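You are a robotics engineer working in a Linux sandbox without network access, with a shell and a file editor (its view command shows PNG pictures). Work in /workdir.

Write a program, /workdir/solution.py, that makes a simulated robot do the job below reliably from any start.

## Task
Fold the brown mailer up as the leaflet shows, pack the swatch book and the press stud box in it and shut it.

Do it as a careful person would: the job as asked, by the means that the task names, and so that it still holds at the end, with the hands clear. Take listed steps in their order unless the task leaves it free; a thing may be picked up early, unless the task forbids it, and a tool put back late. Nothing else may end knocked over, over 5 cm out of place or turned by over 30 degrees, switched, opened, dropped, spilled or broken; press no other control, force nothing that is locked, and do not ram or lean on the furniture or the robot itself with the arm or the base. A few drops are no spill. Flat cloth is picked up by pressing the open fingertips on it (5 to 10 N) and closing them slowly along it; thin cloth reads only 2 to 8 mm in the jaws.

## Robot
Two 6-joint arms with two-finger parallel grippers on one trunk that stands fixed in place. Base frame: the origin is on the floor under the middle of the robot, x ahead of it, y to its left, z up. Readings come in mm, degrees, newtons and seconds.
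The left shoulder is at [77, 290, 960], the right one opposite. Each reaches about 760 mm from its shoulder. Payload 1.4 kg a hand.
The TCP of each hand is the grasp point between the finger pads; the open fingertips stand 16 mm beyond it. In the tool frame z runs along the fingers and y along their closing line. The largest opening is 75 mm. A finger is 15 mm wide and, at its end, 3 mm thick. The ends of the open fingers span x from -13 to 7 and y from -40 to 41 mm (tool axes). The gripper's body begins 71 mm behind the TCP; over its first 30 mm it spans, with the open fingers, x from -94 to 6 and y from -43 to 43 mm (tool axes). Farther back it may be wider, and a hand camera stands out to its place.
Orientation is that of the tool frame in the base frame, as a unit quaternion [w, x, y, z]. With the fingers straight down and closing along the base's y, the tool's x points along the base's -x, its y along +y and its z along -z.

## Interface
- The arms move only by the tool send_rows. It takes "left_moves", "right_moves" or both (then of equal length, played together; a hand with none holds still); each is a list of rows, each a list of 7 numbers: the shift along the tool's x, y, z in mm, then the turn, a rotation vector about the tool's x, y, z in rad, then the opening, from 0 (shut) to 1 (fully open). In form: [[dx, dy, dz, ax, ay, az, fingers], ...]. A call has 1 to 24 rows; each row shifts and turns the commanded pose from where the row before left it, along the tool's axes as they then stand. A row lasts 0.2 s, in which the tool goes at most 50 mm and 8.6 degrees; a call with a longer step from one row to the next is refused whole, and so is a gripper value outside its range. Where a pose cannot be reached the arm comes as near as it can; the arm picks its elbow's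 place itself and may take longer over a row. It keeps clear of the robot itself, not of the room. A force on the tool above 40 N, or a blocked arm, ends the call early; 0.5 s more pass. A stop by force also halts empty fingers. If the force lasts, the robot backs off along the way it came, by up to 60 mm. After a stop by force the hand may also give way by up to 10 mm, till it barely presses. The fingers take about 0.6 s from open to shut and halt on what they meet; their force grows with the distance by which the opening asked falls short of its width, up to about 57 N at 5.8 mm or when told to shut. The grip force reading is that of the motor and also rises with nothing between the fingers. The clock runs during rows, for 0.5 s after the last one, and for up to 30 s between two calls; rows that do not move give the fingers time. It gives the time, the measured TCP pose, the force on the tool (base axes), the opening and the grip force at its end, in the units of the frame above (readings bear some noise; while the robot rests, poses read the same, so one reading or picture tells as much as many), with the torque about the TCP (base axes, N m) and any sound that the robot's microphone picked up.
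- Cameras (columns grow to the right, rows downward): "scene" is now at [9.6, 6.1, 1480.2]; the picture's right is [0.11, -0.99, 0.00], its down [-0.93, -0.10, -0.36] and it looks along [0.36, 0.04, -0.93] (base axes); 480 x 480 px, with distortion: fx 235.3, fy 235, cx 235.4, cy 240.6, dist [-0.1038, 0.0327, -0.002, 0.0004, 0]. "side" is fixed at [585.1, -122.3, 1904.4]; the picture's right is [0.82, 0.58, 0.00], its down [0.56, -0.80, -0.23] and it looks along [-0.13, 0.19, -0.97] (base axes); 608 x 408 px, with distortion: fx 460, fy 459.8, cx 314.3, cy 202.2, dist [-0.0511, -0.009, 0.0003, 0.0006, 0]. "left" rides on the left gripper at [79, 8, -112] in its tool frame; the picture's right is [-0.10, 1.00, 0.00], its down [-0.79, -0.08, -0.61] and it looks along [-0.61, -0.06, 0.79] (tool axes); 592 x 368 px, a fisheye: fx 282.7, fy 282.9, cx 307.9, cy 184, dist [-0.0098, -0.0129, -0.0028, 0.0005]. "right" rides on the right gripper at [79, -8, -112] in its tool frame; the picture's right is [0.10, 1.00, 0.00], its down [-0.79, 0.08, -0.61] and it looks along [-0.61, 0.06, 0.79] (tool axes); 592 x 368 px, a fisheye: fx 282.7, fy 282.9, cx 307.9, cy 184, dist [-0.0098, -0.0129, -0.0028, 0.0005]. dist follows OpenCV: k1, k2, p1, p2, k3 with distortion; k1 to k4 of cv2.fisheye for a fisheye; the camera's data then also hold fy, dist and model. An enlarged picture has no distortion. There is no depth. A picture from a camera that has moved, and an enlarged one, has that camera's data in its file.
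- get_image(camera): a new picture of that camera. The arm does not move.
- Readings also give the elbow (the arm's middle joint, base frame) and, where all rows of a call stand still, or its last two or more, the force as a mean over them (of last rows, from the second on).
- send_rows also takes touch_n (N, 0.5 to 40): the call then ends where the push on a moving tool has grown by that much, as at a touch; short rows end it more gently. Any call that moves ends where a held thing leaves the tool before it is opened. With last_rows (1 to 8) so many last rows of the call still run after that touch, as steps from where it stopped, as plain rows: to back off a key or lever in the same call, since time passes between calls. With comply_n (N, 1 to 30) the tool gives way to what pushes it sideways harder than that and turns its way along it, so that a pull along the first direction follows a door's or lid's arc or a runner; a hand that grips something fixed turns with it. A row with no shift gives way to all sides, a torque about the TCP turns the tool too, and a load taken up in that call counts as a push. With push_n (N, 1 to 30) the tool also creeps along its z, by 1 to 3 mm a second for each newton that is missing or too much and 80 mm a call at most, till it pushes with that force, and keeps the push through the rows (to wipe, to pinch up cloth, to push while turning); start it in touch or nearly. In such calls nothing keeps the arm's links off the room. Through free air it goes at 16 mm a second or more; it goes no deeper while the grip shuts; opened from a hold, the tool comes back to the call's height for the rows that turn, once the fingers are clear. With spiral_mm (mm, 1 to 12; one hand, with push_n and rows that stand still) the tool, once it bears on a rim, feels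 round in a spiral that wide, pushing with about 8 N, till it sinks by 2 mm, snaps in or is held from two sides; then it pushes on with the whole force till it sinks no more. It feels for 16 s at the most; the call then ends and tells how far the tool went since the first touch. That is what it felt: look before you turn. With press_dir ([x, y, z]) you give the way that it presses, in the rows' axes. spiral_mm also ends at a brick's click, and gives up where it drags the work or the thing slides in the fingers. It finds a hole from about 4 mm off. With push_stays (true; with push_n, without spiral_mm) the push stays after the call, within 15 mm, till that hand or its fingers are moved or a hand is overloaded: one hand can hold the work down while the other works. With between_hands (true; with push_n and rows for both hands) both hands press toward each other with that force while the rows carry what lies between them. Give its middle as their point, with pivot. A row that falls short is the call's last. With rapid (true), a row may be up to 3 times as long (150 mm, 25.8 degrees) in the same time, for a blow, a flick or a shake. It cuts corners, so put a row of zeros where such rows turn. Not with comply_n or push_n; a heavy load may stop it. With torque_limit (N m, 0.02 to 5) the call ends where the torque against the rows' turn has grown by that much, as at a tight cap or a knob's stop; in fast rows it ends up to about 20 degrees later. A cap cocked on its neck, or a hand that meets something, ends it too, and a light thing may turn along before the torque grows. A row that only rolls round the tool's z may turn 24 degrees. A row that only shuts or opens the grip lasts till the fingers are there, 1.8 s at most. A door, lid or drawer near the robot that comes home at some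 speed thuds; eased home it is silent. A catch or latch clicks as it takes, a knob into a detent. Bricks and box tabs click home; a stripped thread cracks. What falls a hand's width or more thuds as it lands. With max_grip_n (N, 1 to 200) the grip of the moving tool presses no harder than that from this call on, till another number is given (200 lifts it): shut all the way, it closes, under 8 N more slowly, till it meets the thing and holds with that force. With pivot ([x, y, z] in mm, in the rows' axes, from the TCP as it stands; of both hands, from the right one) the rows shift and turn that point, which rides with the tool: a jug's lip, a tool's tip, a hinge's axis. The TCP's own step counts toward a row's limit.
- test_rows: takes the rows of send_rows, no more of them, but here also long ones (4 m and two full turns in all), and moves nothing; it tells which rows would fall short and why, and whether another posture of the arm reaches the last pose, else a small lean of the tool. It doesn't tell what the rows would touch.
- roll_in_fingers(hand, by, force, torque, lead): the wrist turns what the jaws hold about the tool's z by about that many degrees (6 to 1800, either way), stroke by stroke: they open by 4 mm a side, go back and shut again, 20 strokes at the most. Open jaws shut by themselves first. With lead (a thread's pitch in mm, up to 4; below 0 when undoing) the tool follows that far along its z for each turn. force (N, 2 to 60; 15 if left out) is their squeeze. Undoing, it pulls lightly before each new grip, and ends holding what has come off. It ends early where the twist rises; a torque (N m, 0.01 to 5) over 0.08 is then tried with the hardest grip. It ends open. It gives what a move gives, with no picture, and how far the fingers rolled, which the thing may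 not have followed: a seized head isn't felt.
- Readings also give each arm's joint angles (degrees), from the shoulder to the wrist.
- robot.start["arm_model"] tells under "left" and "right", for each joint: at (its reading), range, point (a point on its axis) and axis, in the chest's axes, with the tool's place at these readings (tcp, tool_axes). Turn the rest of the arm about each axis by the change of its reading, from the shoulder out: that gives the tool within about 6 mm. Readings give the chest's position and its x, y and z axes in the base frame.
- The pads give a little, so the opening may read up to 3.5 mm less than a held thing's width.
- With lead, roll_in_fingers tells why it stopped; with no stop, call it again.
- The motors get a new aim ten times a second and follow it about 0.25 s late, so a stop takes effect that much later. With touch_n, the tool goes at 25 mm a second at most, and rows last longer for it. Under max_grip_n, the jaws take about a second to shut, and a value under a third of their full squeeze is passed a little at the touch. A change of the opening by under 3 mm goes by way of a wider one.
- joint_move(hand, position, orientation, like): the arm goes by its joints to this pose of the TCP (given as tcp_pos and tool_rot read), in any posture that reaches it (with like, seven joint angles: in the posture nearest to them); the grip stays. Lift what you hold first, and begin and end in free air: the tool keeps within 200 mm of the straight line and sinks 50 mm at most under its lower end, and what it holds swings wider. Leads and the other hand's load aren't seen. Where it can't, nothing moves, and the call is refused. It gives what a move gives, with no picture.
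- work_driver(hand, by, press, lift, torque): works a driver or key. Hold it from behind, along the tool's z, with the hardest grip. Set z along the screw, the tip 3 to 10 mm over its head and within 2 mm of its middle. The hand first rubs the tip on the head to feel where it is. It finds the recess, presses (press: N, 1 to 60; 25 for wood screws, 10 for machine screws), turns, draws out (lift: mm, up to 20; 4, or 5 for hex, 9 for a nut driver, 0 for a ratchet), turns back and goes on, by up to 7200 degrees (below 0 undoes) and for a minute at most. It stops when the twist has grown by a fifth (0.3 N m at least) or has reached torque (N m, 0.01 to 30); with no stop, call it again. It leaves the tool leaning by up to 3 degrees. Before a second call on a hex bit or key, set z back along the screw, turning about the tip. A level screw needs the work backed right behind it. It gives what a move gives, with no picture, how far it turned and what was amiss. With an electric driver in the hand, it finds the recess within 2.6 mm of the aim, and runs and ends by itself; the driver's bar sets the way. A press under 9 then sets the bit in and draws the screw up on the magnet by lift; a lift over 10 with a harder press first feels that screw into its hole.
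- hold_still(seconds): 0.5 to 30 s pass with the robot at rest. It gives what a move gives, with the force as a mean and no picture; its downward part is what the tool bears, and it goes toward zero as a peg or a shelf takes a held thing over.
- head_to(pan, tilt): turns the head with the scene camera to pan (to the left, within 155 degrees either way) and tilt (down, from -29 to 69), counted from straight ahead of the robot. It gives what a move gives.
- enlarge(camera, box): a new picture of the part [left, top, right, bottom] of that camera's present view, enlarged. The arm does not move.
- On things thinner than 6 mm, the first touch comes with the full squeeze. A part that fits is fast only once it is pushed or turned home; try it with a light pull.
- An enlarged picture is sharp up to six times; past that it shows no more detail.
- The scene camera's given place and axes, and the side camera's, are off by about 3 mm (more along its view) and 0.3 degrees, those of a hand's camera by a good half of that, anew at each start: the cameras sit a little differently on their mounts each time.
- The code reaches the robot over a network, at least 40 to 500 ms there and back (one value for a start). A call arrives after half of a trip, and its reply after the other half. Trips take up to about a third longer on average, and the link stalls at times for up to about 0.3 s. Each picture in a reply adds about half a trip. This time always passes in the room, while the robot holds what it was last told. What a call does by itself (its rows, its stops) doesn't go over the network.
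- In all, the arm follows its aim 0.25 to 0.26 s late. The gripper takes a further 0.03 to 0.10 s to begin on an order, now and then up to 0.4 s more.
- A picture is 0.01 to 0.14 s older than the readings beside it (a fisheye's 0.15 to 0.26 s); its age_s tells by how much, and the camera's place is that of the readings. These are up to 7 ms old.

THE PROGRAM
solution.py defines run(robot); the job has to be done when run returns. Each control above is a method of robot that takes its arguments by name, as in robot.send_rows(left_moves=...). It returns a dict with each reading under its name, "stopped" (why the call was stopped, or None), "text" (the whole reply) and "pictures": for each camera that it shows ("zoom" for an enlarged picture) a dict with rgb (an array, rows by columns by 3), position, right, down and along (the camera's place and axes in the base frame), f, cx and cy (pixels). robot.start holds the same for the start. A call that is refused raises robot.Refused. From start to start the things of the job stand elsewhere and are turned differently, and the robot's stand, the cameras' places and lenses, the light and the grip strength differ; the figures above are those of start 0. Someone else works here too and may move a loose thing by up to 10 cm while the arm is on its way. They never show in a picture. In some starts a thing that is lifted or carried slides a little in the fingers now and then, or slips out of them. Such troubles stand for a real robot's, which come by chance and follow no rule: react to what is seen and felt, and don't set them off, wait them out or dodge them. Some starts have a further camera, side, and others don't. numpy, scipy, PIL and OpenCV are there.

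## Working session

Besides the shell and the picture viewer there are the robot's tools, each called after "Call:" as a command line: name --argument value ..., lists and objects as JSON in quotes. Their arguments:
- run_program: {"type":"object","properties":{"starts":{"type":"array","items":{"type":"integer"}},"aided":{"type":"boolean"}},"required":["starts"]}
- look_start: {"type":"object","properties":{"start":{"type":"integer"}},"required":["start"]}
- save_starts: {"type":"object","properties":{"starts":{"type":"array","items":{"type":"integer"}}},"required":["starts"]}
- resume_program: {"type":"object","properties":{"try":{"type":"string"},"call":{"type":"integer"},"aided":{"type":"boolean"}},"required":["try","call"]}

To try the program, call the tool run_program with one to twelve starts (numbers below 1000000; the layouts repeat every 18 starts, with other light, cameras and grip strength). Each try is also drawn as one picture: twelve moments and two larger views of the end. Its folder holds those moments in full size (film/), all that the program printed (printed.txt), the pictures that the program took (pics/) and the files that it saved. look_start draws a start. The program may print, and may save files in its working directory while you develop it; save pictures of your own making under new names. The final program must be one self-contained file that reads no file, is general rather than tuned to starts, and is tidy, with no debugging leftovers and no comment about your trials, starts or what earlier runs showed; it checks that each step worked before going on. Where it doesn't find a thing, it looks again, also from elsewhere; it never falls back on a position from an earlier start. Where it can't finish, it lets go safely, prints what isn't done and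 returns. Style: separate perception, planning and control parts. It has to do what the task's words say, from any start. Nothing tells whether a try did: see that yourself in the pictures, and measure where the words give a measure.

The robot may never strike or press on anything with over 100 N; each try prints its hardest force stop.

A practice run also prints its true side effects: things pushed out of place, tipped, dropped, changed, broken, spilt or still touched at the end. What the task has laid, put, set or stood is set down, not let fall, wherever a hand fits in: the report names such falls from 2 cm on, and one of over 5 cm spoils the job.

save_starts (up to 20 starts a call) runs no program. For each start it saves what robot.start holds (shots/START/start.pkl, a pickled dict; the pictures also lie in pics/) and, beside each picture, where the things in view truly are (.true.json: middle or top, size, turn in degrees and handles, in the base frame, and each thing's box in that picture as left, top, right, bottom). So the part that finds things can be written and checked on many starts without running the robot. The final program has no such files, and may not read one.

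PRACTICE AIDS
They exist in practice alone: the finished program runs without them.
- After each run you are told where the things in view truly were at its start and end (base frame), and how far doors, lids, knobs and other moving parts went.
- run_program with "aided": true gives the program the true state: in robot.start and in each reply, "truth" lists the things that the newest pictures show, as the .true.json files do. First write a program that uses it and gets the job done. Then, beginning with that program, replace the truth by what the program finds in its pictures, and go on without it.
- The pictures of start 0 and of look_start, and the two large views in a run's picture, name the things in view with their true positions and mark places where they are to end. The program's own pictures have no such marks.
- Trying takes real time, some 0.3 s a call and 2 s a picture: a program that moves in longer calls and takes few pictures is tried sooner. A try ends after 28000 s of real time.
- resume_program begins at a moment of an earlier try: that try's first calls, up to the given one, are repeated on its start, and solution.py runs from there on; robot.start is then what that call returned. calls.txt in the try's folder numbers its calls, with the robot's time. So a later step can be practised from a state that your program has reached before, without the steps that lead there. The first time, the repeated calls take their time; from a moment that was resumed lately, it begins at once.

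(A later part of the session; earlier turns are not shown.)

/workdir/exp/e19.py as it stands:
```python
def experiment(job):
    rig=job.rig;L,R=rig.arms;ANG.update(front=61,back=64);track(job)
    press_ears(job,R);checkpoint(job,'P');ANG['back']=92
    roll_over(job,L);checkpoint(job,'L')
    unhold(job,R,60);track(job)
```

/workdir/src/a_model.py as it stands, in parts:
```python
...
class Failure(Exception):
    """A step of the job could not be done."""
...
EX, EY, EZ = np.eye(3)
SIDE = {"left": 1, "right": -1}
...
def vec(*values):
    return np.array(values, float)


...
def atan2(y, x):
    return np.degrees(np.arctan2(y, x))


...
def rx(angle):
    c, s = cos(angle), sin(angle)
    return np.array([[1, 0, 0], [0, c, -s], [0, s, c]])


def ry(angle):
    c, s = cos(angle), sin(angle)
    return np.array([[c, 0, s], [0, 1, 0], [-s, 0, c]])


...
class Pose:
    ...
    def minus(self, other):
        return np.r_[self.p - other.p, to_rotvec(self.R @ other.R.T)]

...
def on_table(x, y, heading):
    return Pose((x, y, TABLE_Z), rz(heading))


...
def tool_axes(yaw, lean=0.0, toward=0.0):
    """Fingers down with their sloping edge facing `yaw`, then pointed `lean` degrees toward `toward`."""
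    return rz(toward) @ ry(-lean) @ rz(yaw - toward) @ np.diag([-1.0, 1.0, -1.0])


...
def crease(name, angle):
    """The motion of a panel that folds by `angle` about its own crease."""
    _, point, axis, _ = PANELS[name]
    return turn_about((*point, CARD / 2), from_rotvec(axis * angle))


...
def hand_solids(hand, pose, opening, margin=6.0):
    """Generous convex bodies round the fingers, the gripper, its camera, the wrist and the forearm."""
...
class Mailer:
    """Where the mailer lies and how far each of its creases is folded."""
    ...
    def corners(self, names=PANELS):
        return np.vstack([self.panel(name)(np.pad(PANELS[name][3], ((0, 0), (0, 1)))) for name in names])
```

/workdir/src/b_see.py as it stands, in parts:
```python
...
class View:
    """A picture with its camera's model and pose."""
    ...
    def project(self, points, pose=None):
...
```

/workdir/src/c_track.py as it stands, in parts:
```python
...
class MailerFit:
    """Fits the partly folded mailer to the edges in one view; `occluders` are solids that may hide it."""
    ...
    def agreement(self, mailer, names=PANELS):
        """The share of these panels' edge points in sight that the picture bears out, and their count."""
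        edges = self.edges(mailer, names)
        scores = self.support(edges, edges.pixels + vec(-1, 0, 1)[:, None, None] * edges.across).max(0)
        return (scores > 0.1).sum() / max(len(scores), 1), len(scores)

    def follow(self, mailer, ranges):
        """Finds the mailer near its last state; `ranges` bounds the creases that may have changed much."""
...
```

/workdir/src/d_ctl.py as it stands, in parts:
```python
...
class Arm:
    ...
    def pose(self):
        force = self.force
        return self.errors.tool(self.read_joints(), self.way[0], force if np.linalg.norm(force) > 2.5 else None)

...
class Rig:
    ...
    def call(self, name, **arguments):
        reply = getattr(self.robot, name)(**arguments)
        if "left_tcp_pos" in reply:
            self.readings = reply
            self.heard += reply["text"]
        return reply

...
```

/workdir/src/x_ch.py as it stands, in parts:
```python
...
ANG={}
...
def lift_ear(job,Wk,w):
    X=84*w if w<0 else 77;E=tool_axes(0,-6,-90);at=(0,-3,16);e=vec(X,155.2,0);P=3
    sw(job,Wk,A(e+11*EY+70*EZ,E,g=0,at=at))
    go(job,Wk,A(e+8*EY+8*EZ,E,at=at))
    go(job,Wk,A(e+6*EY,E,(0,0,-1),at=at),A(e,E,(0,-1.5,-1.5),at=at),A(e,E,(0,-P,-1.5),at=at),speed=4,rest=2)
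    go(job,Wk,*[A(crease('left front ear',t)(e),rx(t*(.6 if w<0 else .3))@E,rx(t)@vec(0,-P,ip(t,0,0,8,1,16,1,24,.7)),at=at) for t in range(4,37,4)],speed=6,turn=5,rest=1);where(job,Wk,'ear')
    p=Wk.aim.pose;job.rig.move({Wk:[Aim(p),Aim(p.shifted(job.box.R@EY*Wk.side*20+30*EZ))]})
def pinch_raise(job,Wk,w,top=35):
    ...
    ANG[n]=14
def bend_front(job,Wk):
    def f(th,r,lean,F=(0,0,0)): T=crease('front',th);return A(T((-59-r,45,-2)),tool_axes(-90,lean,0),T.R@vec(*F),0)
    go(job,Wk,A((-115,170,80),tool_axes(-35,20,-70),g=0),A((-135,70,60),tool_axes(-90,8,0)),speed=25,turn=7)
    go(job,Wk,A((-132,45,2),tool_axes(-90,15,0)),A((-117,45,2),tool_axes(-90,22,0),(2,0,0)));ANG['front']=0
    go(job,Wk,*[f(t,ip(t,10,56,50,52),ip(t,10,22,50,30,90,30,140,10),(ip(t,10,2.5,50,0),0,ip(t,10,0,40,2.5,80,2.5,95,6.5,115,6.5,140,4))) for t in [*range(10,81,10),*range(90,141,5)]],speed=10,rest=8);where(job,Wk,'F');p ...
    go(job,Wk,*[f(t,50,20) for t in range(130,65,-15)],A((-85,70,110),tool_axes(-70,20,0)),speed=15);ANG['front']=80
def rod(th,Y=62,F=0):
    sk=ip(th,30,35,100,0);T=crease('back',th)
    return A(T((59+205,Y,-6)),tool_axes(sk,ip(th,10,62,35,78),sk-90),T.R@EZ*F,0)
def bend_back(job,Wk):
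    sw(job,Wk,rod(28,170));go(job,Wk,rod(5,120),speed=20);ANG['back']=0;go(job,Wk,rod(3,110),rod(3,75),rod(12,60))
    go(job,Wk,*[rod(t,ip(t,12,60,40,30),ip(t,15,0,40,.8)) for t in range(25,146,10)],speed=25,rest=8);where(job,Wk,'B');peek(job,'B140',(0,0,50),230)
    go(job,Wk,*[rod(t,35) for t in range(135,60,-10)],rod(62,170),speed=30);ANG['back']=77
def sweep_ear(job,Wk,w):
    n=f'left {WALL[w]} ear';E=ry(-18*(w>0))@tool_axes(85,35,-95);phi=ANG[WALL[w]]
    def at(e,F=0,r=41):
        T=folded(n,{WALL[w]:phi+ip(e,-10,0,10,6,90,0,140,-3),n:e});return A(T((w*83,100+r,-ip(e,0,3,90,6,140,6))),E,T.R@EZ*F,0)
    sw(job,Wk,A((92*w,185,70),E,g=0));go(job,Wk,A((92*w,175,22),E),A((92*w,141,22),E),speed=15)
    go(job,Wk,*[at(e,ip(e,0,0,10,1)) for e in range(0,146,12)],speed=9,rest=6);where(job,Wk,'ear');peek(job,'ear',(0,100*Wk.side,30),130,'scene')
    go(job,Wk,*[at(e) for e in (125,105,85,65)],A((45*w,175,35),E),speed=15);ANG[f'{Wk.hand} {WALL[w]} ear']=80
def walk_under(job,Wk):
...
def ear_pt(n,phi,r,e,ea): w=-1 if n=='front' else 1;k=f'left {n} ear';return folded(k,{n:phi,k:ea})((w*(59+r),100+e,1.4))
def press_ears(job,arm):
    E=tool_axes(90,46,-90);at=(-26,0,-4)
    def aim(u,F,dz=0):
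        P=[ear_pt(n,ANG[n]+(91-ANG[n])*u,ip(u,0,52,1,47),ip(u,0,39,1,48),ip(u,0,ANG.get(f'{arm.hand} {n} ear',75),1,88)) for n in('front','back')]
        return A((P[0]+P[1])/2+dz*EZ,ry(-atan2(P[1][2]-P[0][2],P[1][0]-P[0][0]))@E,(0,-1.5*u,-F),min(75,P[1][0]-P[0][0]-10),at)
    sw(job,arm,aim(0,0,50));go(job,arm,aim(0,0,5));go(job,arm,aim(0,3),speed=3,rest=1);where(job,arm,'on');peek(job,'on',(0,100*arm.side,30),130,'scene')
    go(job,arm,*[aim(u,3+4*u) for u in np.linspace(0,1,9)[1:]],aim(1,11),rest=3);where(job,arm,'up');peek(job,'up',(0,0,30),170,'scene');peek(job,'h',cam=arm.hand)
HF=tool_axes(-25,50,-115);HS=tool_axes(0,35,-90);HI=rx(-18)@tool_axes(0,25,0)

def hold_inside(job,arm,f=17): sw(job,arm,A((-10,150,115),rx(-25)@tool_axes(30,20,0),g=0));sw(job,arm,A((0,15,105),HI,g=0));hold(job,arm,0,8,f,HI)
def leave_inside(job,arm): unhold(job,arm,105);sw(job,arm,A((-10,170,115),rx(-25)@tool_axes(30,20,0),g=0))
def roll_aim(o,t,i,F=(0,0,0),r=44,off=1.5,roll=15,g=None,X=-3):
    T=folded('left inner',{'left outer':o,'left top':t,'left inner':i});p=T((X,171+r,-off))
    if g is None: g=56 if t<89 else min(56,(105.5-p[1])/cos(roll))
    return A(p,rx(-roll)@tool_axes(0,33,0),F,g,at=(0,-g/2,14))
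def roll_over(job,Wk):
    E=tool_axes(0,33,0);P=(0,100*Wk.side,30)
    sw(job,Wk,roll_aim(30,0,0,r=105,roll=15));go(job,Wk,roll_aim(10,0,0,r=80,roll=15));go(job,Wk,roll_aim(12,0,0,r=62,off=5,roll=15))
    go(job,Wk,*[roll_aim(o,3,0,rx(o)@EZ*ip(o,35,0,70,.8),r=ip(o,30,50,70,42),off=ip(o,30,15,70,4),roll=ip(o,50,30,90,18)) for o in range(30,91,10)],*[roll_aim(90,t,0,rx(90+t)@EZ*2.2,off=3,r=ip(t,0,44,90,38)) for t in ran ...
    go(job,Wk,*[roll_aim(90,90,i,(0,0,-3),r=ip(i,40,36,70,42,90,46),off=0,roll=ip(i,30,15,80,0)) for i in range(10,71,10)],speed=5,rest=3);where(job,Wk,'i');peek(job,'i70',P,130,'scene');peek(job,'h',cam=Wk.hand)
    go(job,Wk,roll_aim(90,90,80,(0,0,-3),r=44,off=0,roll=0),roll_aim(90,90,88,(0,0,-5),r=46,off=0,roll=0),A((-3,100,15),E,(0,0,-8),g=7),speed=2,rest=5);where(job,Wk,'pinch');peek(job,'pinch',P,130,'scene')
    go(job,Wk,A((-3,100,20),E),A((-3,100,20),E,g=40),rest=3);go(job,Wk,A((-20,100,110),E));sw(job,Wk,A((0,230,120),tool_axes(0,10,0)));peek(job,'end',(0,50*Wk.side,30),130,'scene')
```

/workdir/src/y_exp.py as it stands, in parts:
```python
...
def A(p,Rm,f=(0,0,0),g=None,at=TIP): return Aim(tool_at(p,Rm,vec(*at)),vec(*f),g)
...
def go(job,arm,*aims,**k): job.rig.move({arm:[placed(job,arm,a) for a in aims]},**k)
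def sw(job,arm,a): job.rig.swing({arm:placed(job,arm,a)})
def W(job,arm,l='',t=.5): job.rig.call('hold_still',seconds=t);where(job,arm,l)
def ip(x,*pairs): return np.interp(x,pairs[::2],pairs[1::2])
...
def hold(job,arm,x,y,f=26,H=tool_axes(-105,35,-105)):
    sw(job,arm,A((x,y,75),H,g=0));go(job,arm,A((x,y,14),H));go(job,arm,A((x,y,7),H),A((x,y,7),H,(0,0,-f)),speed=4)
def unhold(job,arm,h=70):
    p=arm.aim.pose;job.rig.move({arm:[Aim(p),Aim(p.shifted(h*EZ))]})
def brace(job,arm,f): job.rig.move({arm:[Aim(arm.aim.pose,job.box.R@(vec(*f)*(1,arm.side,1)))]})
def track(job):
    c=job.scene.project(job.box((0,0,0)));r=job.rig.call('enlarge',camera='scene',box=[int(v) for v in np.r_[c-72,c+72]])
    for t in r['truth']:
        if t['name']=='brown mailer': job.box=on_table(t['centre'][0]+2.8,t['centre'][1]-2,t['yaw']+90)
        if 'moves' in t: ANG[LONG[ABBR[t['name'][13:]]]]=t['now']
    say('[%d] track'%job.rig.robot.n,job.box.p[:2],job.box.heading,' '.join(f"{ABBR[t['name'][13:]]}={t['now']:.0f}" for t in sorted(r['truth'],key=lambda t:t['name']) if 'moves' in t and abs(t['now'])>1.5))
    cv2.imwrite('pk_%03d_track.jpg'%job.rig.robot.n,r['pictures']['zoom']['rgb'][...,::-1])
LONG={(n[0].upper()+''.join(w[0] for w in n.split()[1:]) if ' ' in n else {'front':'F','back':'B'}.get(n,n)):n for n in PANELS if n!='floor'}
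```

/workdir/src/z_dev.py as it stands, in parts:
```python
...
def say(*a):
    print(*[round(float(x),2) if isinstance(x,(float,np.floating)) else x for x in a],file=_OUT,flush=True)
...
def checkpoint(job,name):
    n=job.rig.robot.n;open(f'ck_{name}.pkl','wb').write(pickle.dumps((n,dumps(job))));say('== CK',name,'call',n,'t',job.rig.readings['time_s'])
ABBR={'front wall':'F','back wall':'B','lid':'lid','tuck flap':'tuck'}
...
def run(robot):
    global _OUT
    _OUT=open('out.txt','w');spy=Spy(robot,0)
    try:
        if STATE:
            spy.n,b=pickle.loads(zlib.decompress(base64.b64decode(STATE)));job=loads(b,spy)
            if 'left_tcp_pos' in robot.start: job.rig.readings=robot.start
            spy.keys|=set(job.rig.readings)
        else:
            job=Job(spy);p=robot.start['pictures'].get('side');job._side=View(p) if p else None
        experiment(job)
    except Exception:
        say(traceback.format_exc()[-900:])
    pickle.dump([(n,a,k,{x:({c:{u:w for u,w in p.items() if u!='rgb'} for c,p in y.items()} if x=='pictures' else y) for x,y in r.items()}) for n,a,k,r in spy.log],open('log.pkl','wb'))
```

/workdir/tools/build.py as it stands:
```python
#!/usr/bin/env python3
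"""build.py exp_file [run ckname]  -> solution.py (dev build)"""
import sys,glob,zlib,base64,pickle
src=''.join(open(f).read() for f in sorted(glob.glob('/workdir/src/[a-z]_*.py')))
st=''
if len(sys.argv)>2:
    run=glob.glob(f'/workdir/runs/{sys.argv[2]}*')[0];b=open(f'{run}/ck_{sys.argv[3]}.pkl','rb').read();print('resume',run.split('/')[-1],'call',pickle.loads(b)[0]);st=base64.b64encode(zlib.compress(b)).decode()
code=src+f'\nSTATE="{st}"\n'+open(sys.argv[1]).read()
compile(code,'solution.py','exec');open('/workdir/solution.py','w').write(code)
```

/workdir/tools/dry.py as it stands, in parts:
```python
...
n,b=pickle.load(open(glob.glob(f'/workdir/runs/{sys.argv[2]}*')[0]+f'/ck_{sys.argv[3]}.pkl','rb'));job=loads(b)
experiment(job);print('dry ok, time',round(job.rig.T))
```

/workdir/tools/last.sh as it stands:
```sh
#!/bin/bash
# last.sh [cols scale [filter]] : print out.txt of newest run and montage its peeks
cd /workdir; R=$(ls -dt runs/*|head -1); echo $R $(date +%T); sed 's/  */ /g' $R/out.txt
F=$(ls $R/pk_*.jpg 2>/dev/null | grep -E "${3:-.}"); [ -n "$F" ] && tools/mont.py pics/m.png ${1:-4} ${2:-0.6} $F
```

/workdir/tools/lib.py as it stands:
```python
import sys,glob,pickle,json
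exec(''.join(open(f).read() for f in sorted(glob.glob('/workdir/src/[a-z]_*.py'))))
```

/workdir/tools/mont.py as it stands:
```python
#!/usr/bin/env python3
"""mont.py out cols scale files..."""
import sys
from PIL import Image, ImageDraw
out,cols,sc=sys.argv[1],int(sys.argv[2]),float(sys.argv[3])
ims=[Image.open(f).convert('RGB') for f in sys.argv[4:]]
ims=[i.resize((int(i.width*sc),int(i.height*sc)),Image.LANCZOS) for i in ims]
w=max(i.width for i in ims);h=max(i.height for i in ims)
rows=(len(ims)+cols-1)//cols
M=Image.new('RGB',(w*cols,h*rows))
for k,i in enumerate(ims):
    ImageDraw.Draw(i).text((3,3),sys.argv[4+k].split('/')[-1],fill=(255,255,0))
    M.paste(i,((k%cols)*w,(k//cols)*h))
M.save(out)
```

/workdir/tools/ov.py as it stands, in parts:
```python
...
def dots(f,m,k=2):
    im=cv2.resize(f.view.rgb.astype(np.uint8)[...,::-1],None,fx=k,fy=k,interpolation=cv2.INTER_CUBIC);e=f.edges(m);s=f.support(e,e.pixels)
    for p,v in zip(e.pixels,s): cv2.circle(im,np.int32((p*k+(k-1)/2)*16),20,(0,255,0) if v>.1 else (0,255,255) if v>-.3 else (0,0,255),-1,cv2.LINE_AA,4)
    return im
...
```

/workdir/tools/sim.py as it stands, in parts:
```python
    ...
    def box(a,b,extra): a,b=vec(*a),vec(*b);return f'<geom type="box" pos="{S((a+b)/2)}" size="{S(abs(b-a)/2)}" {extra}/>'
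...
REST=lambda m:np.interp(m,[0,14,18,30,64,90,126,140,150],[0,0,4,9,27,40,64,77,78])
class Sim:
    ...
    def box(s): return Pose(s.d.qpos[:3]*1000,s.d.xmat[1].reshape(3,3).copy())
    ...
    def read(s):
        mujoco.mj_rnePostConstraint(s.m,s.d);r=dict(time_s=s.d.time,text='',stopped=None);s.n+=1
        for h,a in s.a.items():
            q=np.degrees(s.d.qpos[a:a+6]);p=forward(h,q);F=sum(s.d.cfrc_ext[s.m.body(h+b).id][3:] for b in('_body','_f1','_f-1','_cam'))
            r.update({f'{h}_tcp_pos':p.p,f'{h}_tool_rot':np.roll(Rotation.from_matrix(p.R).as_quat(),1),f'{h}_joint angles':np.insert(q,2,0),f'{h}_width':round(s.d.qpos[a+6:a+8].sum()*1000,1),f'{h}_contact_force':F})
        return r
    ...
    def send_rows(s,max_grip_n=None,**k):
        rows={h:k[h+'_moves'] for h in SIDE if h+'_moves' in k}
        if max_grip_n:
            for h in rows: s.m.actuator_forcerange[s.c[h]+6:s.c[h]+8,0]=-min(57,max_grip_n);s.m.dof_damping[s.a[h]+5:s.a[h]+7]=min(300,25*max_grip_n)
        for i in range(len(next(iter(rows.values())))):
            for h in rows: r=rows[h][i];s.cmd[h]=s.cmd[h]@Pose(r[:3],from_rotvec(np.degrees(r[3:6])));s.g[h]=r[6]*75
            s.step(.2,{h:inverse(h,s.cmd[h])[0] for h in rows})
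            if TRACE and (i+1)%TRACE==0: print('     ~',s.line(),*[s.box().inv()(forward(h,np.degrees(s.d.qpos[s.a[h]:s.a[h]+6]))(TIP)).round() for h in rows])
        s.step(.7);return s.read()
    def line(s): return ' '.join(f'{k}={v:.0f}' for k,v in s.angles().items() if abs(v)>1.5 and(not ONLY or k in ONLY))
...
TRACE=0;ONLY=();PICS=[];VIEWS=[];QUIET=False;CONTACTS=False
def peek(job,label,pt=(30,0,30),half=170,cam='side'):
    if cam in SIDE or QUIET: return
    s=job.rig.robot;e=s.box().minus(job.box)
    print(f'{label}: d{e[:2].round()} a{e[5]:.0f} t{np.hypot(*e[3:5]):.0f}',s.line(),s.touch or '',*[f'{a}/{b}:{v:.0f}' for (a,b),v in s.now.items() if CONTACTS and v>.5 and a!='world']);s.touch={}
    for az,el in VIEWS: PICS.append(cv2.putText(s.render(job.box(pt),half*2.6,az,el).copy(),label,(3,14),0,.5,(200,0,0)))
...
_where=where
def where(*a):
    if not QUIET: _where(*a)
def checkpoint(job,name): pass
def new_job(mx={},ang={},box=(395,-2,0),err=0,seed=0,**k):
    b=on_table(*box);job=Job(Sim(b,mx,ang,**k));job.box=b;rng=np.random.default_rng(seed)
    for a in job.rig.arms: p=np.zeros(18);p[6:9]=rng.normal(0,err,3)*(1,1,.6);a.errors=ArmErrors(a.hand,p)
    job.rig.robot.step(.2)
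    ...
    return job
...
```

```bash
cd /workdir
python3 - <<'E'
s=open('src/y_exp.py').read()
a=s.index("def track(job)");b=s.index("LONG=")
s=s[:a]+'''def track(job,**ranges):
    ranges={LONG[k]:v for k,v in ranges.items()};g=Mailer(job.box,ANG);P=g.corners();px=job.scene.project(P);c=(px.min(0)+px.max(0))/2;h=np.ptp(px,axis=0).max()/2+10
    r=job.rig.call('enlarge',camera='scene',box=[int(v) for v in np.r_[c-h,c+h]])
    f=MailerFit(View(r['pictures']['zoom'],job.scene.pose),[s for a in job.rig.arms for s in hand_solids(a.hand,a.pose,a.width)])
    m=f.follow(g,ranges);job.box=on_table(*m.pose.p[:2],m.pose.heading);ANG.update(m.angles);job.ang=dict(ANG);T={};e=''
    for t in r.get('truth') or []:
        if t['name']=='brown mailer': e=job.box.minus(on_table(t['centre'][0]+2.8,t['centre'][1]-2,t['yaw']+90))[[0,1,5]].round()
        if 'moves' in t: T[ABBR[t['name'][13:]]]=t['now']
    say('[%d] track'%job.rig.robot.n,job.box.p[:2],job.box.heading,e,'%.2f/%d'%f.agreement(m),' '.join(f"{k}={m[n]:.0f}"+(f"({T[k]:.0f})" if k in T and abs(T[k]-m[n])>2 else '') for k,n in LONG.items() if max(abs(m[n]),abs(T.get(k,0)))>2.5))
    cv2.imwrite('pk_%03d_track.jpg'%job.rig.robot.n,r['pictures']['zoom']['rgb'][...,::-1])
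'''+s[b:]
open('src/y_exp.py','w').write(s)
s=open('src/z_dev.py').read()
s=s.replace("    n=job.rig.robot.n;open(f'ck_","    job.ang=dict(ANG);n=job.rig.robot.n;open(f'ck_").replace("            spy.keys|=","            ANG.update(getattr(job,'ang',{}))\n            spy.keys|=")
open('src/z_dev.py','w').write(s)
s=open('tools/dry.py').read().replace("experiment(job);print","ANG.update(getattr(job,'ang',{}));experiment(job);print");open('tools/dry.py','w').write(s)
s=open('tools/sim.py').read().replace("def track(job):","def track(job,**k):").replace("def REST","def REST");open('tools/sim.py','w').write(s)
s=open('src/x_ch.py').read()
a=s.index("def press_ears");b=s.index("HF=tool_axes")
s=s[:a]+'''def press_ears(job,arm):
    E=tool_axes(90,46,-90);at=(-26,0,-4);W=('front','back')
    def aim(phi,F,e,ear,dz=0):
        P=[ear_pt(n,p,ip(e,29,57.5,55.2,43),e,ear) for n,p in zip(W,phi)]
        return A((P[0]+P[1])/2+dz*EZ,ry(-atan2(P[1][2]-P[0][2],P[1][0]-P[0][0]))@E,(0,-.1*F,-F),P[1][0]-P[0][0]-11,at)
    for attempt in range(3):
        p0=vec(*[ANG[n] for n in W]);e=next((e for e in range(38,52) if aim(p0,0,e,74).opening<75),52);p1=vec(90,90) if e<45 else vec(84,84);say('e',e)
        sw(job,arm,aim(p0,0,e,74,45));go(job,arm,aim(p0,0,e,74,5));go(job,arm,aim(p0,4,e,74),speed=3,rest=1)
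        go(job,arm,*[aim(p0+(p1-p0)*u,4+7*u,e,74+8*u) for u in np.linspace(0,1,8)[1:]],rest=3);box=job.box
        for k in range(3*(e<45)):
            where(job,arm,'up');ANG.update(front=88,back=88);track(job,F=(65,98),B=(65,98));p=vec(*[ANG[n] for n in W])
            if p.min()>86.5: return
            if p.min()<76: break
            p1=p1+np.clip(90-p,-3,8);now=job.box;job.box=box;go(job,arm,aim(p1,11,e,82),speed=1.5,rest=3);job.box=now
        go(job,arm,aim(p0+10,0,e,76),aim(p0+5,0,e,74,45),speed=5);track(job,F=(55,95),B=(55,95))
    raise Failure('ears')
'''+s[b:]
open('src/x_ch.py','w').write(s)
open('exp/e19.py','w').write('''def experiment(job):
    rig=job.rig;L,R=rig.arms;ANG.update({LONG[k]:v for k,v in dict(F=61,B=64,Lfe=74,Lbe=74,Rfe=74,Rbe=74,Lo=30).items()});track(job,F=(50,90),B=(50,90))
    press_ears(job,R);checkpoint(job,'P')
    roll_over(job,L);checkpoint(job,'L')
    unhold(job,R,60);ANG.update({LONG[k]:90 for k in 'Lo Lt Li Lfe Lbe'.split()});track(job,F=(50,95),B=(50,95));checkpoint(job,'L2')
''')
E
cat > /tmp/s2.py <<'E'
exec(open('/workdir/tools/sim.py').read());exec(open('/workdir/exp/e19.py').read())
ONLY='F B Lt Li Rfe Rbe'.split();where=lambda *a:0;pk=peek;peek=lambda j,l,*a,**k:l=='track' and pk(j,l)
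for seed,(a,b) in enumerate(((126,126),(140,134),(134,140))):
    job=new_job(dict(F=a,B=b,Lfe=137,Lbe=137,Rfe=137,Rbe=137,Lo=64),dict(F=61,B=64) if a==126 else {},err=2,seed=seed+1)
    experiment(job)
E
python3 /tmp/s2.py 2>&1 | tail -32
```

```text
track: d[-0.  0.] a0 t0 F=61 B=63 Rfe=77 Rbe=77 
e 46
track: d[0. 0.] a0 t0 F=67 B=60 Rfe=77 Rbe=77 
e 45
track: d[-0.  0.] a-0 t0 F=67 B=59 Rfe=77 Rbe=77 
e 45
track: d[-0.  0.] a-0 t0 F=67 B=60 Rfe=77 Rbe=77 
Traceback (most recent call last):
  File "/tmp/s2.py", line 5, in <module>
    experiment(job)
    ~~~~~~~~~~^^^^^
  File "<string>", line 3, in experiment
  File "<string>", line 979, in press_ears
Failure: ears
```

```bash
cd /workdir && sed -i "s/p1=vec(90,90) if e<45 else vec(84,84);/p1=vec(90,90);/; s/for k in range(3\*(e<45)):/for k in range(3):/" src/x_ch.py && python3 /tmp/s2.py 2>&1 | tail -32
```

```text
track: d[-0.  0.] a0 t0 F=61 B=63 Rfe=77 Rbe=77 
e 46
track: d[0. 0.] a0 t0 F=86 B=90 Rfe=83 Rbe=85 
track: d[0. 0.] a0 t0 F=89 B=90 Rfe=84 Rbe=85 
track: d[0. 0.] a0 t0 F=85 B=85 Lt=81 Li=98 Rfe=77 Rbe=77 
track: d[-0.  0.] a0 t0 F=80 B=71 Rfe=77 Rbe=77 
e 38
track: d[0. 0.] a0 t0 F=80 B=90 Rfe=77 Rbe=89 
track: d[0. 0.] a-0 t0 F=84 B=89 Rfe=77 Rbe=87 
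track: d[0. 0.] a0 t0 F=79 B=92 Rfe=77 Rbe=87 
track: d[-0.  0.] a-0 t0 F=75 B=70 Rfe=76 Rbe=77 
e 38
track: d[0. 0.] a0 t0 F=82 B=91 Rfe=79 Rbe=88 
track: d[0. 0.] a-0 t0 F=85 B=89 Rfe=78 Rbe=88 
track: d[0. 0.] a-0 t0 F=89 B=90 Rfe=78 Rbe=89 
track: d[ 2. -0.] a-0 t0 F=78 B=68 Lt=27 Li=67 Rfe=72 Rbe=77 
track: d[-0.  0.] a0 t0 F=74 B=78 Rfe=77 Rbe=77 
e 38
track: d[0. 0.] a0 t0 F=89 B=89 Rfe=84 Rbe=83 
track: d[-0.  1.] a0 t0 F=85 B=88 Lt=79 Li=100 Rfe=78 Rbe=77 
```

```bash
cd /workdir && cat > /tmp/s3.py <<'E'
exec(open('/workdir/tools/sim.py').read())
ONLY='F B Rfe Rbe'.split();CONTACTS=True
Sim.line0=Sim.line;Sim.line=lambda s:s.line0()+' '+' '.join(f'{a}/{b[-3:]}:{v:.1f}' for (a,b),v in s.now.items() if v>.3 and a!='world')
job=new_job(dict(F=140,B=134,Lfe=137,Lbe=137,Rfe=137,Rbe=137,Lo=64),err=2,seed=2);print(job.right.errors.params[6:9])
g=go
def go(job,arm,*a,**k):
    global TRACE;TRACE=int(len(a)>3);g(job,arm,*a,**k)
    if TRACE: where(job,arm);sys.exit()
press_ears(job,job.right)
E
python3 /tmp/s3.py 2>&1 | tail -32
```

```text
[-4.9  3.6  1.4]
e 38
     ~ F=80 B=71 Rfe=77 Rbe=79 Rbe/_f1:6.8 [ 10. -80.  66.]
     ~ F=80 B=75 Rfe=77 Rbe=82 Rbe/_f1:8.1 [  7. -79.  65.]
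     ~ F=80 B=81 Rfe=77 Rbe=84 Rfe/f-1:2.4 Rbe/_f1:7.3 [  3. -78.  64.]
     ~ F=81 B=84 Rfe=77 Rbe=84 Rfe/f-1:3.0 Rbe/_f1:7.9 [  3. -78.  62.]
     ~ F=82 B=87 Rfe=78 Rbe=84 Rfe/f-1:2.5 Lbe/Lo:0.7 Rbe/_f1:9.4 [  2. -78.  61.]
     ~ F=82 B=89 Rfe=79 Rbe=86 Rfe/f-1:1.9 Lbe/Lo:2.3 Rbe/_f1:10.3 [  2. -76.  60.]
     ~ F=80 B=90 Rfe=77 Rbe=89 Lbe/Lo:5.2 Rbe/_f1:12.2 [  3. -74.  60.]
     ~ F=80 B=90 Rfe=77 Rbe=90 Rfe/f-1:0.8 Lbe/Lo:5.0 Rbe/_f1:11.6 [  3. -74.  60.]
     ~ F=80 B=90 Rfe=77 Rbe=90 Rfe/f-1:1.6 Lbe/Lo:4.2 Rbe/_f1:11.1 [  3. -74.  59.]
     ~ F=80 B=90 Rfe=77 Rbe=89 Rfe/f-1:1.9 Lbe/Lo:4.0 Rbe/_f1:11.1 [  3. -74.  59.]
    r  tip [ -2.1 -71.3  60.8] err [-2.1  1.6  2.1] F [  1.5   0.8 -12.9] w 31.5
```

```bash
cd /workdir && python3 - <<'E'
s=open('src/x_ch.py').read()
s=s.replace("def aim(phi,F,e,ear,dz=0):","def aim(phi,F,e,ear,dz=0,tilt=0):").replace("ry(-atan2(P[1][2]","ry(tilt-atan2(P[1][2]").replace("aim(p1,11,e,82),speed=1.5,rest=3)","aim(p1,11,e,82,0,.8*(p1[0]-p1[1])),speed=1.5,turn=3,rest=3)").replace("p1=p1+np.clip(90-p,-3,8)","p1=p1+.8*np.clip(90-p,-3,8)")
open('src/x_ch.py','w').write(s)
E
python3 /tmp/s2.py 2>&1 | tail -32;tools/build.py exp/e19.py 028 O
```

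```text
track: d[-0.  0.] a0 t0 F=61 B=63 Rfe=77 Rbe=77 
e 46
track: d[0. 0.] a0 t0 F=86 B=90 Rfe=83 Rbe=85 
track: d[0. 0.] a0 t0 F=88 B=90 Rfe=84 Rbe=86 
track: d[0. 0.] a0 t0 F=85 B=85 Lt=81 Li=98 Rfe=77 Rbe=77 
track: d[-0.  0.] a0 t0 F=80 B=71 Rfe=77 Rbe=77 
e 38
track: d[0. 0.] a0 t0 F=80 B=90 Rfe=77 Rbe=89 
track: d[0. 0.] a0 t0 F=81 B=91 Rfe=78 Rbe=90 
track: d[0. 0.] a0 t0 F=79 B=92 Rfe=77 Rbe=89 
track: d[-0.  0.] a-0 t0 F=74 B=67 Rfe=74 Rbe=77 
e 38
track: d[0. 0.] a-0 t0 F=81 B=91 Rfe=77 Rbe=89 
track: d[0. 0.] a0 t0 F=81 B=91 Rfe=77 Rbe=90 
track: d[0. 0.] a0 t0 F=79 B=92 Rfe=77 Rbe=90 
track: d[1. 0.] a0 t0 F=74 B=69 Rfe=73 Rbe=77 
e 38
track: d[0. 0.] a0 t0 F=81 B=91 Rfe=77 Rbe=88 
track: d[0. 0.] a0 t0 F=81 B=91 Rfe=77 Rbe=89 
track: d[0. 0.] a0 t0 F=79 B=92 Rfe=77 Rbe=89 
track: d[1. 0.] a0 t0 F=74 B=70 Rfe=73 Rbe=77 
Traceback (most recent call last):
  File "/tmp/s2.py", line 5, in <module>
    experiment(job)
    ~~~~~~~~~~^^^^^
  File "<string>", line 3, in experiment
  File "<string>", line 979, in press_ears
Failure: ears
resume 028_start13 call 162
```

Call:
resume_program --try "028_start13" --call 162 --aided true

```text
start 13: the program ran to its end; ended at 381 s after 20 calls; force stops 0; side effects: mailer right side is still touched; picture: runs/031_start13/film.png
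truly, at the start (base frame, mm): brown mailer middle [373.0, 2.0, 741.0], turned -81.0 degrees; swatch book middle [355.0, 390.0, 748.0], turned 65.0 degrees; brown mailer inside top [377.0, 2.0, 743.0], turned -81.0 degrees; press stud box middle [308.0, -296.0, 749.0], turned 6.0 degrees; brown mailer left wall top middle [347.0, 168.0, 741.0], turned to 0.0 degrees (shut 90.0, open 0.0); brown mailer left inner wall middle [342.0, 200.0, 741.0], turned to 0.0 degrees (shut 90.0, open 0.0); brown mailer left outer wall middle [353.0, 134.0, 741.0], turned to -0.0 degrees (shut 90.0, open 0.0); brown mailer left back ear middle [441.0, 140.0, 741.0], turned to 0.0 degrees (shut 90.0, open 0.0); brown mailer left front ear middle [267.0, 113.0, 741.0], turned to -0.0 degrees (shut 90.0, open 0.0); brown mailer right front ear middle [305.0, -136.0, 741.0], turned to -0.0 degrees (shut 90.0, open 0.0); brown mailer right outer wall middle [394.0, -131.0, 741.0], turned to -0.0 degrees (shut 90.0, open 0.0); brown mailer right wall top middle [399.0, -164.0, 741.0], turned to 0.0 degrees (shut 90.0, open 0.0); brown mailer front wall middle [285.0, -12.0, 741.0], turned to 0.0 degrees (shut 90.0, open 0.0); brown mailer left lid wing middle [532.0, 142.0, 741.0], turned to 0.0 degrees (shut 90.0, open 0.0); brown mailer right inner wall middle [404.0, -197.0, 741.0], turned to 0.0 degrees (shut 90.0, open 0.0); brown mailer back wall middle [462.0, 15.0, 741.0], turned to -0.0 degrees (shut 90.0, open 0.0)
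truly, at the end (base frame, mm): brown mailer middle [373.0, 68.0, 741.0], turned -93.0 degrees; swatch book middle [356.0, 390.0, 748.0], turned 65.0 degrees; brown mailer inside top [377.0, 68.0, 743.0], turned -93.0 degrees; press stud box middle [308.0, -296.0, 749.0], turned 6.0 degrees; brown mailer right outer wall middle [366.0, -66.0, 741.0], turned to -0.0 degrees (shut 90.0, open 0.0); brown mailer left inner wall middle [384.0, 267.0, 761.0], turned to 0.5 degrees (shut 90.0, open 0.0); brown mailer right front ear middle [316.0, -45.0, 776.0], turned to 51.6 degrees (shut 90.0, open 0.0); brown mailer left wall top middle [382.0, 234.0, 754.0], turned to 0.4 degrees (shut 90.0, open 0.0); brown mailer right wall top middle [364.0, -100.0, 742.0], turned to 0.8 degrees (shut 90.0, open 0.0); brown mailer right back ear middle [423.0, -49.0, 778.0], turned to 58.1 degrees (shut 90.0, open 0.0); brown mailer left outer wall middle [381.0, 201.0, 748.0], turned to 11.4 degrees (shut 90.0, open 0.0); brown mailer right inner wall middle [362.0, -133.0, 742.0], turned to 0.8 degrees (shut 90.0, open 0.0); brown mailer left front ear middle [333.0, 177.0, 778.0], turned to 75.0 degrees (shut 90.0, open 0.0); brown mailer left back ear middle [433.0, 172.0, 780.0], turned to 72.7 degrees (shut 90.0, open 0.0); brown mailer front wall middle [303.0, 72.0, 770.0], turned to 67.8 degrees (shut 90.0, open 0.0); brown mailer back wall middle [449.0, 64.0, 767.0], turned to 56.6 degrees (shut 90.0, open 0.0)
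truly, parts that move: brown mailer left wall top turns from 90 (shut) to 0 (open) degrees: 0 at the start, 0 to 1.3 on the way, 0.4 at the end; brown mailer left inner wall turns from 90 (shut) to 0 (open) degrees: 0 at the start, 0 to 1.4 on the way, 0.5 at the end; brown mailer left outer wall turns from 90 (shut) to 0 (open) degrees: -0 at the start, -0 to 29.6 on the way, 11.4 at the end; brown mailer left back ear turns from 90 (shut) to 0 (open) degrees: 0 at the start, 0 to 73 on the way, 72.7 at the end; brown mailer left front ear turns from 90 (shut) to 0 (open) degrees: -0 at the start, -0 to 75.3 on the way, 75 at the end; brown mailer right front ear turns from 90 (shut) to 0 (open) degrees: -0 at the start, -0 to 73.5 on the way, 51.6 at the end; brown mailer right outer wall turns from 90 (shut) to 0 (open) degrees: -0 at the start, -0.1 to 0.6 on the way, -0 at the end; brown mailer right wall top turns from 90 (shut) to 0 (open) degrees: 0 at the start, 0 to 1.1 on the way, 0.8 at the end
```

```bash
cd /workdir && tools/last.sh 4 0.6 'track|end|_h'
```

```text
runs/031_start13 18:23:31
[163] track [399.1 -3.7] 2.74 [ 0. 0. -0.] 0.91/587 F=60 B=65 Lfe=75 Lbe=72 Lo=29 Rfe=74 Rbe=73
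e 45
 r up tip [ 5.1 -81.8 51.2] err [ 5.1 -8. -3.7] F [ -0. 3.9 -15.2] w 18.2
[168] track [396.3 -2.4] 3.11 [ 0. -0. 0.] 0.84/540 F=92 B=70 Lfe=76 Lbe=72 Lo=29(-0) Rfe=73 Rbe=73
[170] track [366.6 14.6] 14.73 [ 3. 1. -0.] 0.63/570 F=65(69) B=58 Lfe=75 Lbe=72 Lo=29(10) Rfe=72(58) Rbe=73(58)
e 46
 r up tip [-17.4 -91.9 7.5] err [-17.4 -17.9 -46.9] F [ 1.1 -0. -1.5] w 16.0
[175] track [365.5 30.9] 7.81 [-1. -0. -0.] 0.72/529 F=68 B=69 Lfe=76 Lbe=72 Lo=29(11) Rfe=72(52) Rbe=73(58)
[177] track [376.1 58.6] 0.56 [ 1. -0. -0.] 0.68/527 F=53 B=55 Lfe=74 Lbe=72 Lo=28(11) Rfe=72(51) Rbe=72(58)
e 52
 r up tip [ -16. -100.1 8.3] err [-16. -25.3 -42.7] F [ 0.2 2.6 -5.5] w 4.4
[182] track [374.5 65.9] -2.87 [-1. -0. 0.] 0.49/472 F=69 B=98(57) lid=3 Lfe=75 Lbe=72 Lo=28(11) Rfe=72(52) Rbe=72(58)
solution.py", line 978, in press_ears
 go(job,arm,aim(p0+10,0,e,76),aim(p0+5,0,e,74,45),speed=5);track(job,F=(55,95),B=(55,95))
 ~~^^^^^^^^^^^^^^^^^^^^^^^^^^^^^^^^^^^^^^^^^^^^^^^^^^^^^^^
 File "solution.py", line 1003, in go
 def go(job,arm,*aims,**k): job.rig.move({arm:[placed(job,arm,a) for a in aims]},**k)
 ~~~~~~~~~~~~^^^^^^^^^^^^^^^^^^^^^^^^^^^^^^^^^^^^^^^^^^^^^
 File "solution.py", line 841, in move
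 self.play(paths, rest)
 ~~~~~~~~~^^^^^^^^^^^^^
 File "solution.py", line 817, in play
 ends = {arm: Aim(arm.command_for(path[min(i, len(path) - 1)])) for arm, path in paths.items()}
 ~~~~~~~~~~~~~~~^^^^^^^^^^^^^^^^^^^^^^^^^^^^^
 File "solution.py", line 777, in command_for
 raise Failure(f"the {self.hand} arm does not reach {aim.pose.p.round()}")
<run_path>.Failure: the right arm does not reach [372. -27. 813.]
```

```bash
cd /workdir && cat > /tmp/o1.py <<'E'
exec(open('/workdir/tools/ov.py').read())
R=glob.glob('/workdir/runs/031*')[0];print(sorted(glob.glob(R+'/pics/*png'))[-6:],sorted(glob.glob(R+'/film/*')))
a=cv2.imread(R+'/pk_168_track.jpg')[180:380,270:450];b=cv2.imread(R+'/pk_170_track.jpg')[150:380,250:457]
c=cv2.imread(glob.glob('/workdir/runs/029*/pk_167*')[0])[100:400,190:460]
cv2.imwrite('/workdir/pics/m.png',np.hstack([(255*(cv2.resize(x,(540,600),interpolation=cv2.INTER_CUBIC)/255)**.7).astype('u1') for x in(a,b,c)]))
E
python3 /tmp/o1.py | cut -c1-300
```

```text
['/workdir/runs/031_start13/pics/209_zoom.png', '/workdir/runs/031_start13/pics/214_zoom.png', '/workdir/runs/031_start13/pics/216_zoom.png', '/workdir/runs/031_start13/pics/222_zoom.png', '/workdir/runs/031_start13/pics/224_zoom.png', '/workdir/runs/031_start13/pics/229_zoom.png'] ['/workdir/runs/0
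```

View /workdir/pics/m.png

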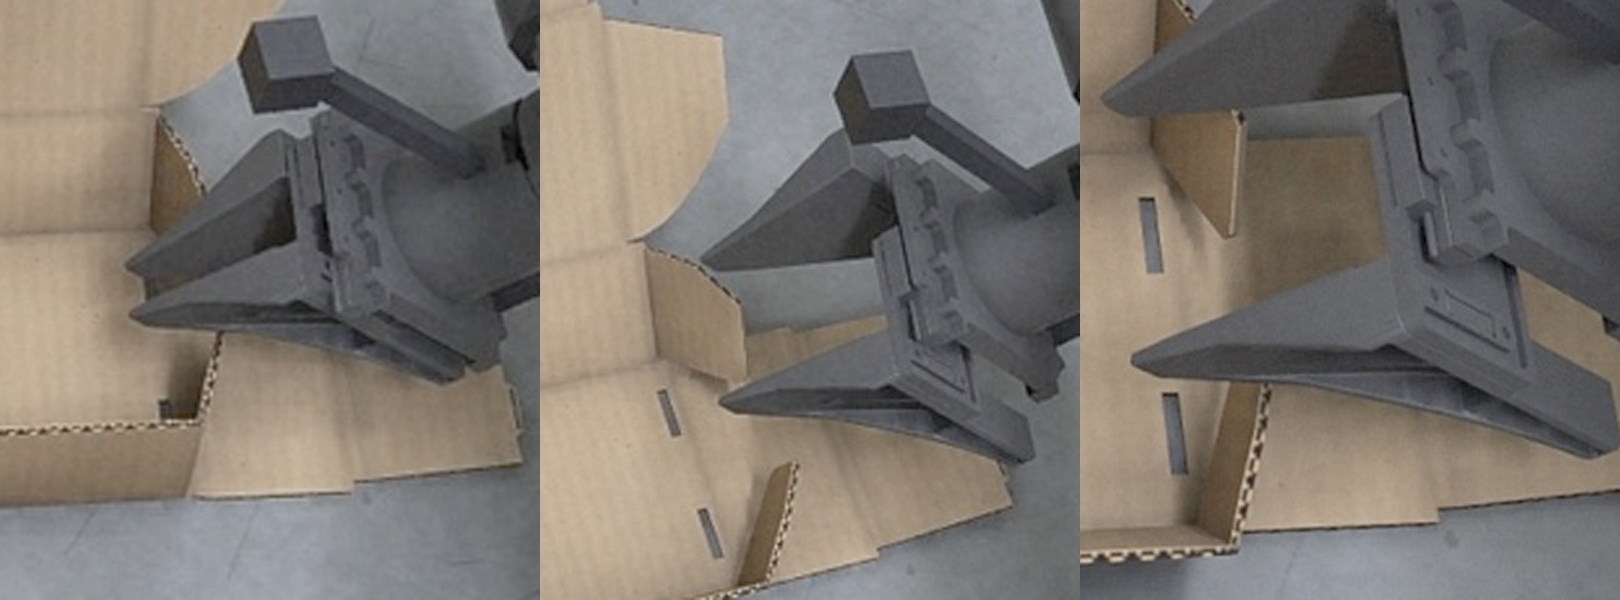

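```bash
cd /workdir
python3 - <<'E'
s=open('src/x_ch.py').read()
a=s.index("def bend_front");b=s.index("def sweep_ear")
s=s[:a]+'''def bend_front(job,Wk):
    def f(th,r,lean,F=(0,0,0)): T=crease('front',th);return A(T((-59-r,45,-2)),tool_axes(-90,lean,0),T.R@vec(*F),0)
    go(job,Wk,A((-115,170,80),tool_axes(-35,20,-70),g=0),A((-135,70,60),tool_axes(-90,8,0)),speed=25,turn=7)
    go(job,Wk,A((-132,45,2),tool_axes(-90,15,0)),A((-117,45,2),tool_axes(-90,22,0),(2,0,0)));ANG['front']=0
    go(job,Wk,*[f(t,ip(t,10,56,50,52,120,52,140,48),ip(t,10,22,50,30,90,30,140,10),(ip(t,10,2.5,50,0,115,0,140,2),0,ip(t,10,0,40,2.5,80,2.5,95,6.5,140,9))) for t in [*range(10,81,10),*range(90,141,5)]],speed=10)
    W(job,Wk,'F',10);peek(job,'F140',(-40,0,20),170)
    go(job,Wk,*[f(t,50,20) for t in range(130,65,-15)],A((-85,70,110),tool_axes(-70,20,0)),speed=15);ANG['front']=80
def rod(th,Y=62,M=0,r=205,lean=None,off=6):
    sk=ip(th,30,35,100,0);T=crease('back',th)
    return A(T((59+r,Y,-off)),tool_axes(sk,lean or ip(th,10,62,35,78),sk-90),T.R@vec(ip(th,90,0,100,-.5),0,1)*M/r,0)
def bend_back(job,Wk):
    def over(t,M=0,off=5): return rod(t,45,M,ip(t,90,200,102,165,112,125,120,100,130,72,138,53),ip(t,90,78,102,55,112,38,120,30),off)
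    sw(job,Wk,rod(28,170));go(job,Wk,rod(5,120),speed=20);ANG['back']=0;go(job,Wk,rod(3,110),rod(3,75),rod(12,60))
    go(job,Wk,*[rod(t,ip(t,12,60,40,30),ip(t,15,0,40,160)) for t in range(25,90,10)],*[over(t,ip(t,90,180,120,280,140,420)) for t in range(96,141,4)],speed=20)
    W(job,Wk,'B',10);peek(job,'B140',(0,0,50),230)
    go(job,Wk,*[over(t,off=8) for t in range(138,89,-8)],rod(75,45),rod(65,60),rod(62,170),speed=30);ANG['back']=77
'''+s[b:]
s=s.replace("go(job,arm,aim(p0+10,0,e,76),aim(p0+5,0,e,74,45),speed=5);","unhold(job,arm,60);")
open('src/x_ch.py','w').write(s)
open('exp/e21.py','w').write('''def experiment(job):
    rig=job.rig;L,R=rig.arms;FB=dict(F=(55,95),B=(55,95))
    hold(job,L,25,25,15,HF)
    lift_ear(job,R,-1);pinch_raise(job,R,-1);brace(job,L,(-2.5,0,-13));bend_front(job,R)
    unhold(job,L);hold(job,L,10,15,17,rx(-25)@tool_axes(0,15,0));sw(job,R,A((60,190,90),tool_axes(0,20,-90)));track(job,F=(50,95));checkpoint(job,'F')
    lift_ear(job,R,1);pinch_raise(job,R,1,40)
    unhold(job,L,100);hold(job,L,0,190,17,rx(-35)@tool_axes(0,10,0));track(job,B=(0,30));checkpoint(job,'B0');bend_back(job,R);track(job,B=(50,95));checkpoint(job,'B')
    unhold(job,L);hold_inside(job,L)
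    for w in(1,-1): sweep_ear(job,R,w)
    leave_inside(job,L);hold_inside(job,R);track(job,**FB)
    for w in(1,-1): sweep_ear(job,L,w)
    track(job,**FB);checkpoint(job,'E')
    walk_under(job,L);leave_inside(job,R);track(job,Lo=(0,50),**FB);checkpoint(job,'O')
    press_ears(job,R);checkpoint(job,'P')
    roll_over(job,L)
    unhold(job,R,60);ANG.update({LONG[k]:90 for k in 'Lo Lt Li Lfe Lbe'.split()});track(job,**FB);checkpoint(job,'L')
''')
E
cat > /tmp/s2.py <<'E'
exec(open('/workdir/tools/sim.py').read());exec(open('/workdir/exp/e21.py').read())
where=lambda j,a,l='':l in'F B' and _where(j,a,l)
experiment(new_job())
E
time python3 /tmp/s2.py 2>&1 | tail -32
```

```text
up: d[ 0. -0.] a-6 t0 F=28 Rfe=41 
    r F tip [-25.4 -52.4  34. ] err [-1.  -7.4 -1. ] F [ 4.3  0.5 -7.7] w -1.6
F140: d[ 4. -8.] a-4 t0 F=139 Lfe=-4 Rfe=-5 
track: d[ 4. -8.] a-4 t0 F=80 Rfe=7 
up: d[-1.  3.] a-1 t0 F=77 B=39 Rfe=8 Rbe=37 
track: d[0. 2.] a-1 t0 F=77 B=10 Rfe=8 Rbe=13 
    r B tip [ 18.5 -48.8  35.7] err [-4.  -3.8 -4.7] F [-2.2  0.2 -7.5] w -1.7
B140: d[-12.   0.] a-3 t0 F=77 B=136 Lbe=-3 Rfe=8 Rbe=-3 {('right_body', 'Rw'): 5.4}
track: d[-26.   2.] a-7 t0 F=77 B=76 Rfe=8 Rbe=7 {('right_cam', 'Rw'): 1.5}
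ear: d[ 0. -0.] a0 t0 F=77 B=74 Rfe=8 Rbe=140 
Traceback (most recent call last):
  File "/tmp/s2.py", line 3, in <module>
    experiment(new_job())
    ~~~~~~~~~~^^^^^^^^^^^
  File "<string>", line 9, in experiment
  File "<string>", line 954, in sweep_ear
  File "<string>", line 1006, in go
  File "<string>", line 841, in move
  File "<string>", line 817, in play
  File "<string>", line 777, in command_for
Failure: the right arm does not reach [321. -77. 786.]
real	0m44.689s
user	0m44.373s
sys	0m0.116s
```

```bash
cd /workdir && python3 - <<'E'
s=open('tools/sim.py').read()
s=s.replace("print('     ~',s.line(),","print('~',s.line(),(s.box().p[:2]-(395,-2)).round(),round(s.box().heading),*[f'{a}/{b}:{v:.1f}' for (a,b),v in s.now.items() if CONTACTS and v>.3 and a!='world' and not any(h in a+b for h in SIDE if h not in rows)],")
open('tools/sim.py','w').write(s)
E
cat > /tmp/s3.py <<'E'
exec(open('/workdir/tools/sim.py').read())
ONLY='B lid Rbe Rw'.split();CONTACTS=True
job=new_job(dict(F=140,B=40,Rbe=55));L,R=job.rig.arms
hold(job,L,0,190,17,rx(-35)@tool_axes(0,10,0));sw(job,R,rod(28,170));TRACE=4;bend_back(job,R)
E
python3 /tmp/s3.py 2>&1 | tail -22
```

```text
~ B=11 Rbe=24 [-0.  0.] 0 [ 260. -132.   37.]
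~ B=11 Rbe=24 [-0.  0.] 0 [263. -89.   6.]
~ B=15 Rbe=24 [0. 0.] 0 right_body/Rw:1.7 [267. -71.  31.]
~ B=26 lid=3 Rbe=24 [1. 1.] 0 Lfe/Lo:1.3 tuck/right_f1:0.8 right_body/Rw:4.7 [257. -73.  84.]
~ B=41 lid=8 Rbe=24 Rw=3 [1. 2.] 1 Lfe/Lo:1.7 tuck/right_f1:2.2 right_body/Rw:1.7 Lbe/Lo:0.3 [215. -67. 136.]
~ B=64 lid=8 Rbe=24 Rw=5 [-0.  2.] 0 right_body/Rw:1.5 Lbe/Lo:1.0 [146. -57. 167.]
~ B=79 lid=7 Rbe=24 Rw=2 [-9.  1.] -2 tuck/right_f1:1.0 [ 90. -53. 177.]
~ B=93 lid=7 Rbe=24 [-11.  -0.] -3 lid/right_f-1:1.2 [ 46. -41. 166.]
~ B=100 lid=9 Rbe=23 [-11.  -0.] -3 lid/right_f-1:2.1 Rbe/Ro:3.5 [ 34. -42. 134.]
~ B=112 lid=8 Rbe=21 [-12.  -0.] -3 lid/right_f-1:4.8 Lbe/Lo:2.3 Rbe/Ro:8.0 [ 30. -42.  85.]
~ B=138 Rbe=-5 [-12.  -0.] -3 floor/Lbe:30.3 floor/Rbe:30.1 B/right_f-1:8.2 Lbe/Lo:11.9 Rbe/Ro:9.7 [ 26. -49.  40.]
    r B tip [ 18.6 -48.8  35.1] err [-3.9 -3.8 -5.3] F [-2.2  0.2 -7.3] w -1.7
B140: d[-12.  -0.] a-3 t0 B=136 Rbe=-4 {('right_body', 'Rw'): 5.0} floor/Lbe:17 floor/Rbe:17 B/right_f-1:7 Lbe/Lo:8 Rbe/Ro:7 Li/left_f1:17
~ B=119 lid=3 [-12.  -0.] -3 B/right_f-1:2.9 right_cam/Rw:1.3 [ 46. -47.  42.]
~ B=96 Rbe=7 [-26.  -0.] -7 [ 56. -40. 108.]
~ B=90 lid=2 Rbe=7 [-26.  -0.] -7 [ 65. -40. 151.]
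~ B=83 Rbe=7 [-26.  -0.] -7 [ 90. -36. 189.]
~ B=75 Rbe=7 [-26.  -0.] -7 [160. -30. 193.]
~ B=75 Rbe=7 [-26.  -0.] -7 [ 205. -111.  183.]
```

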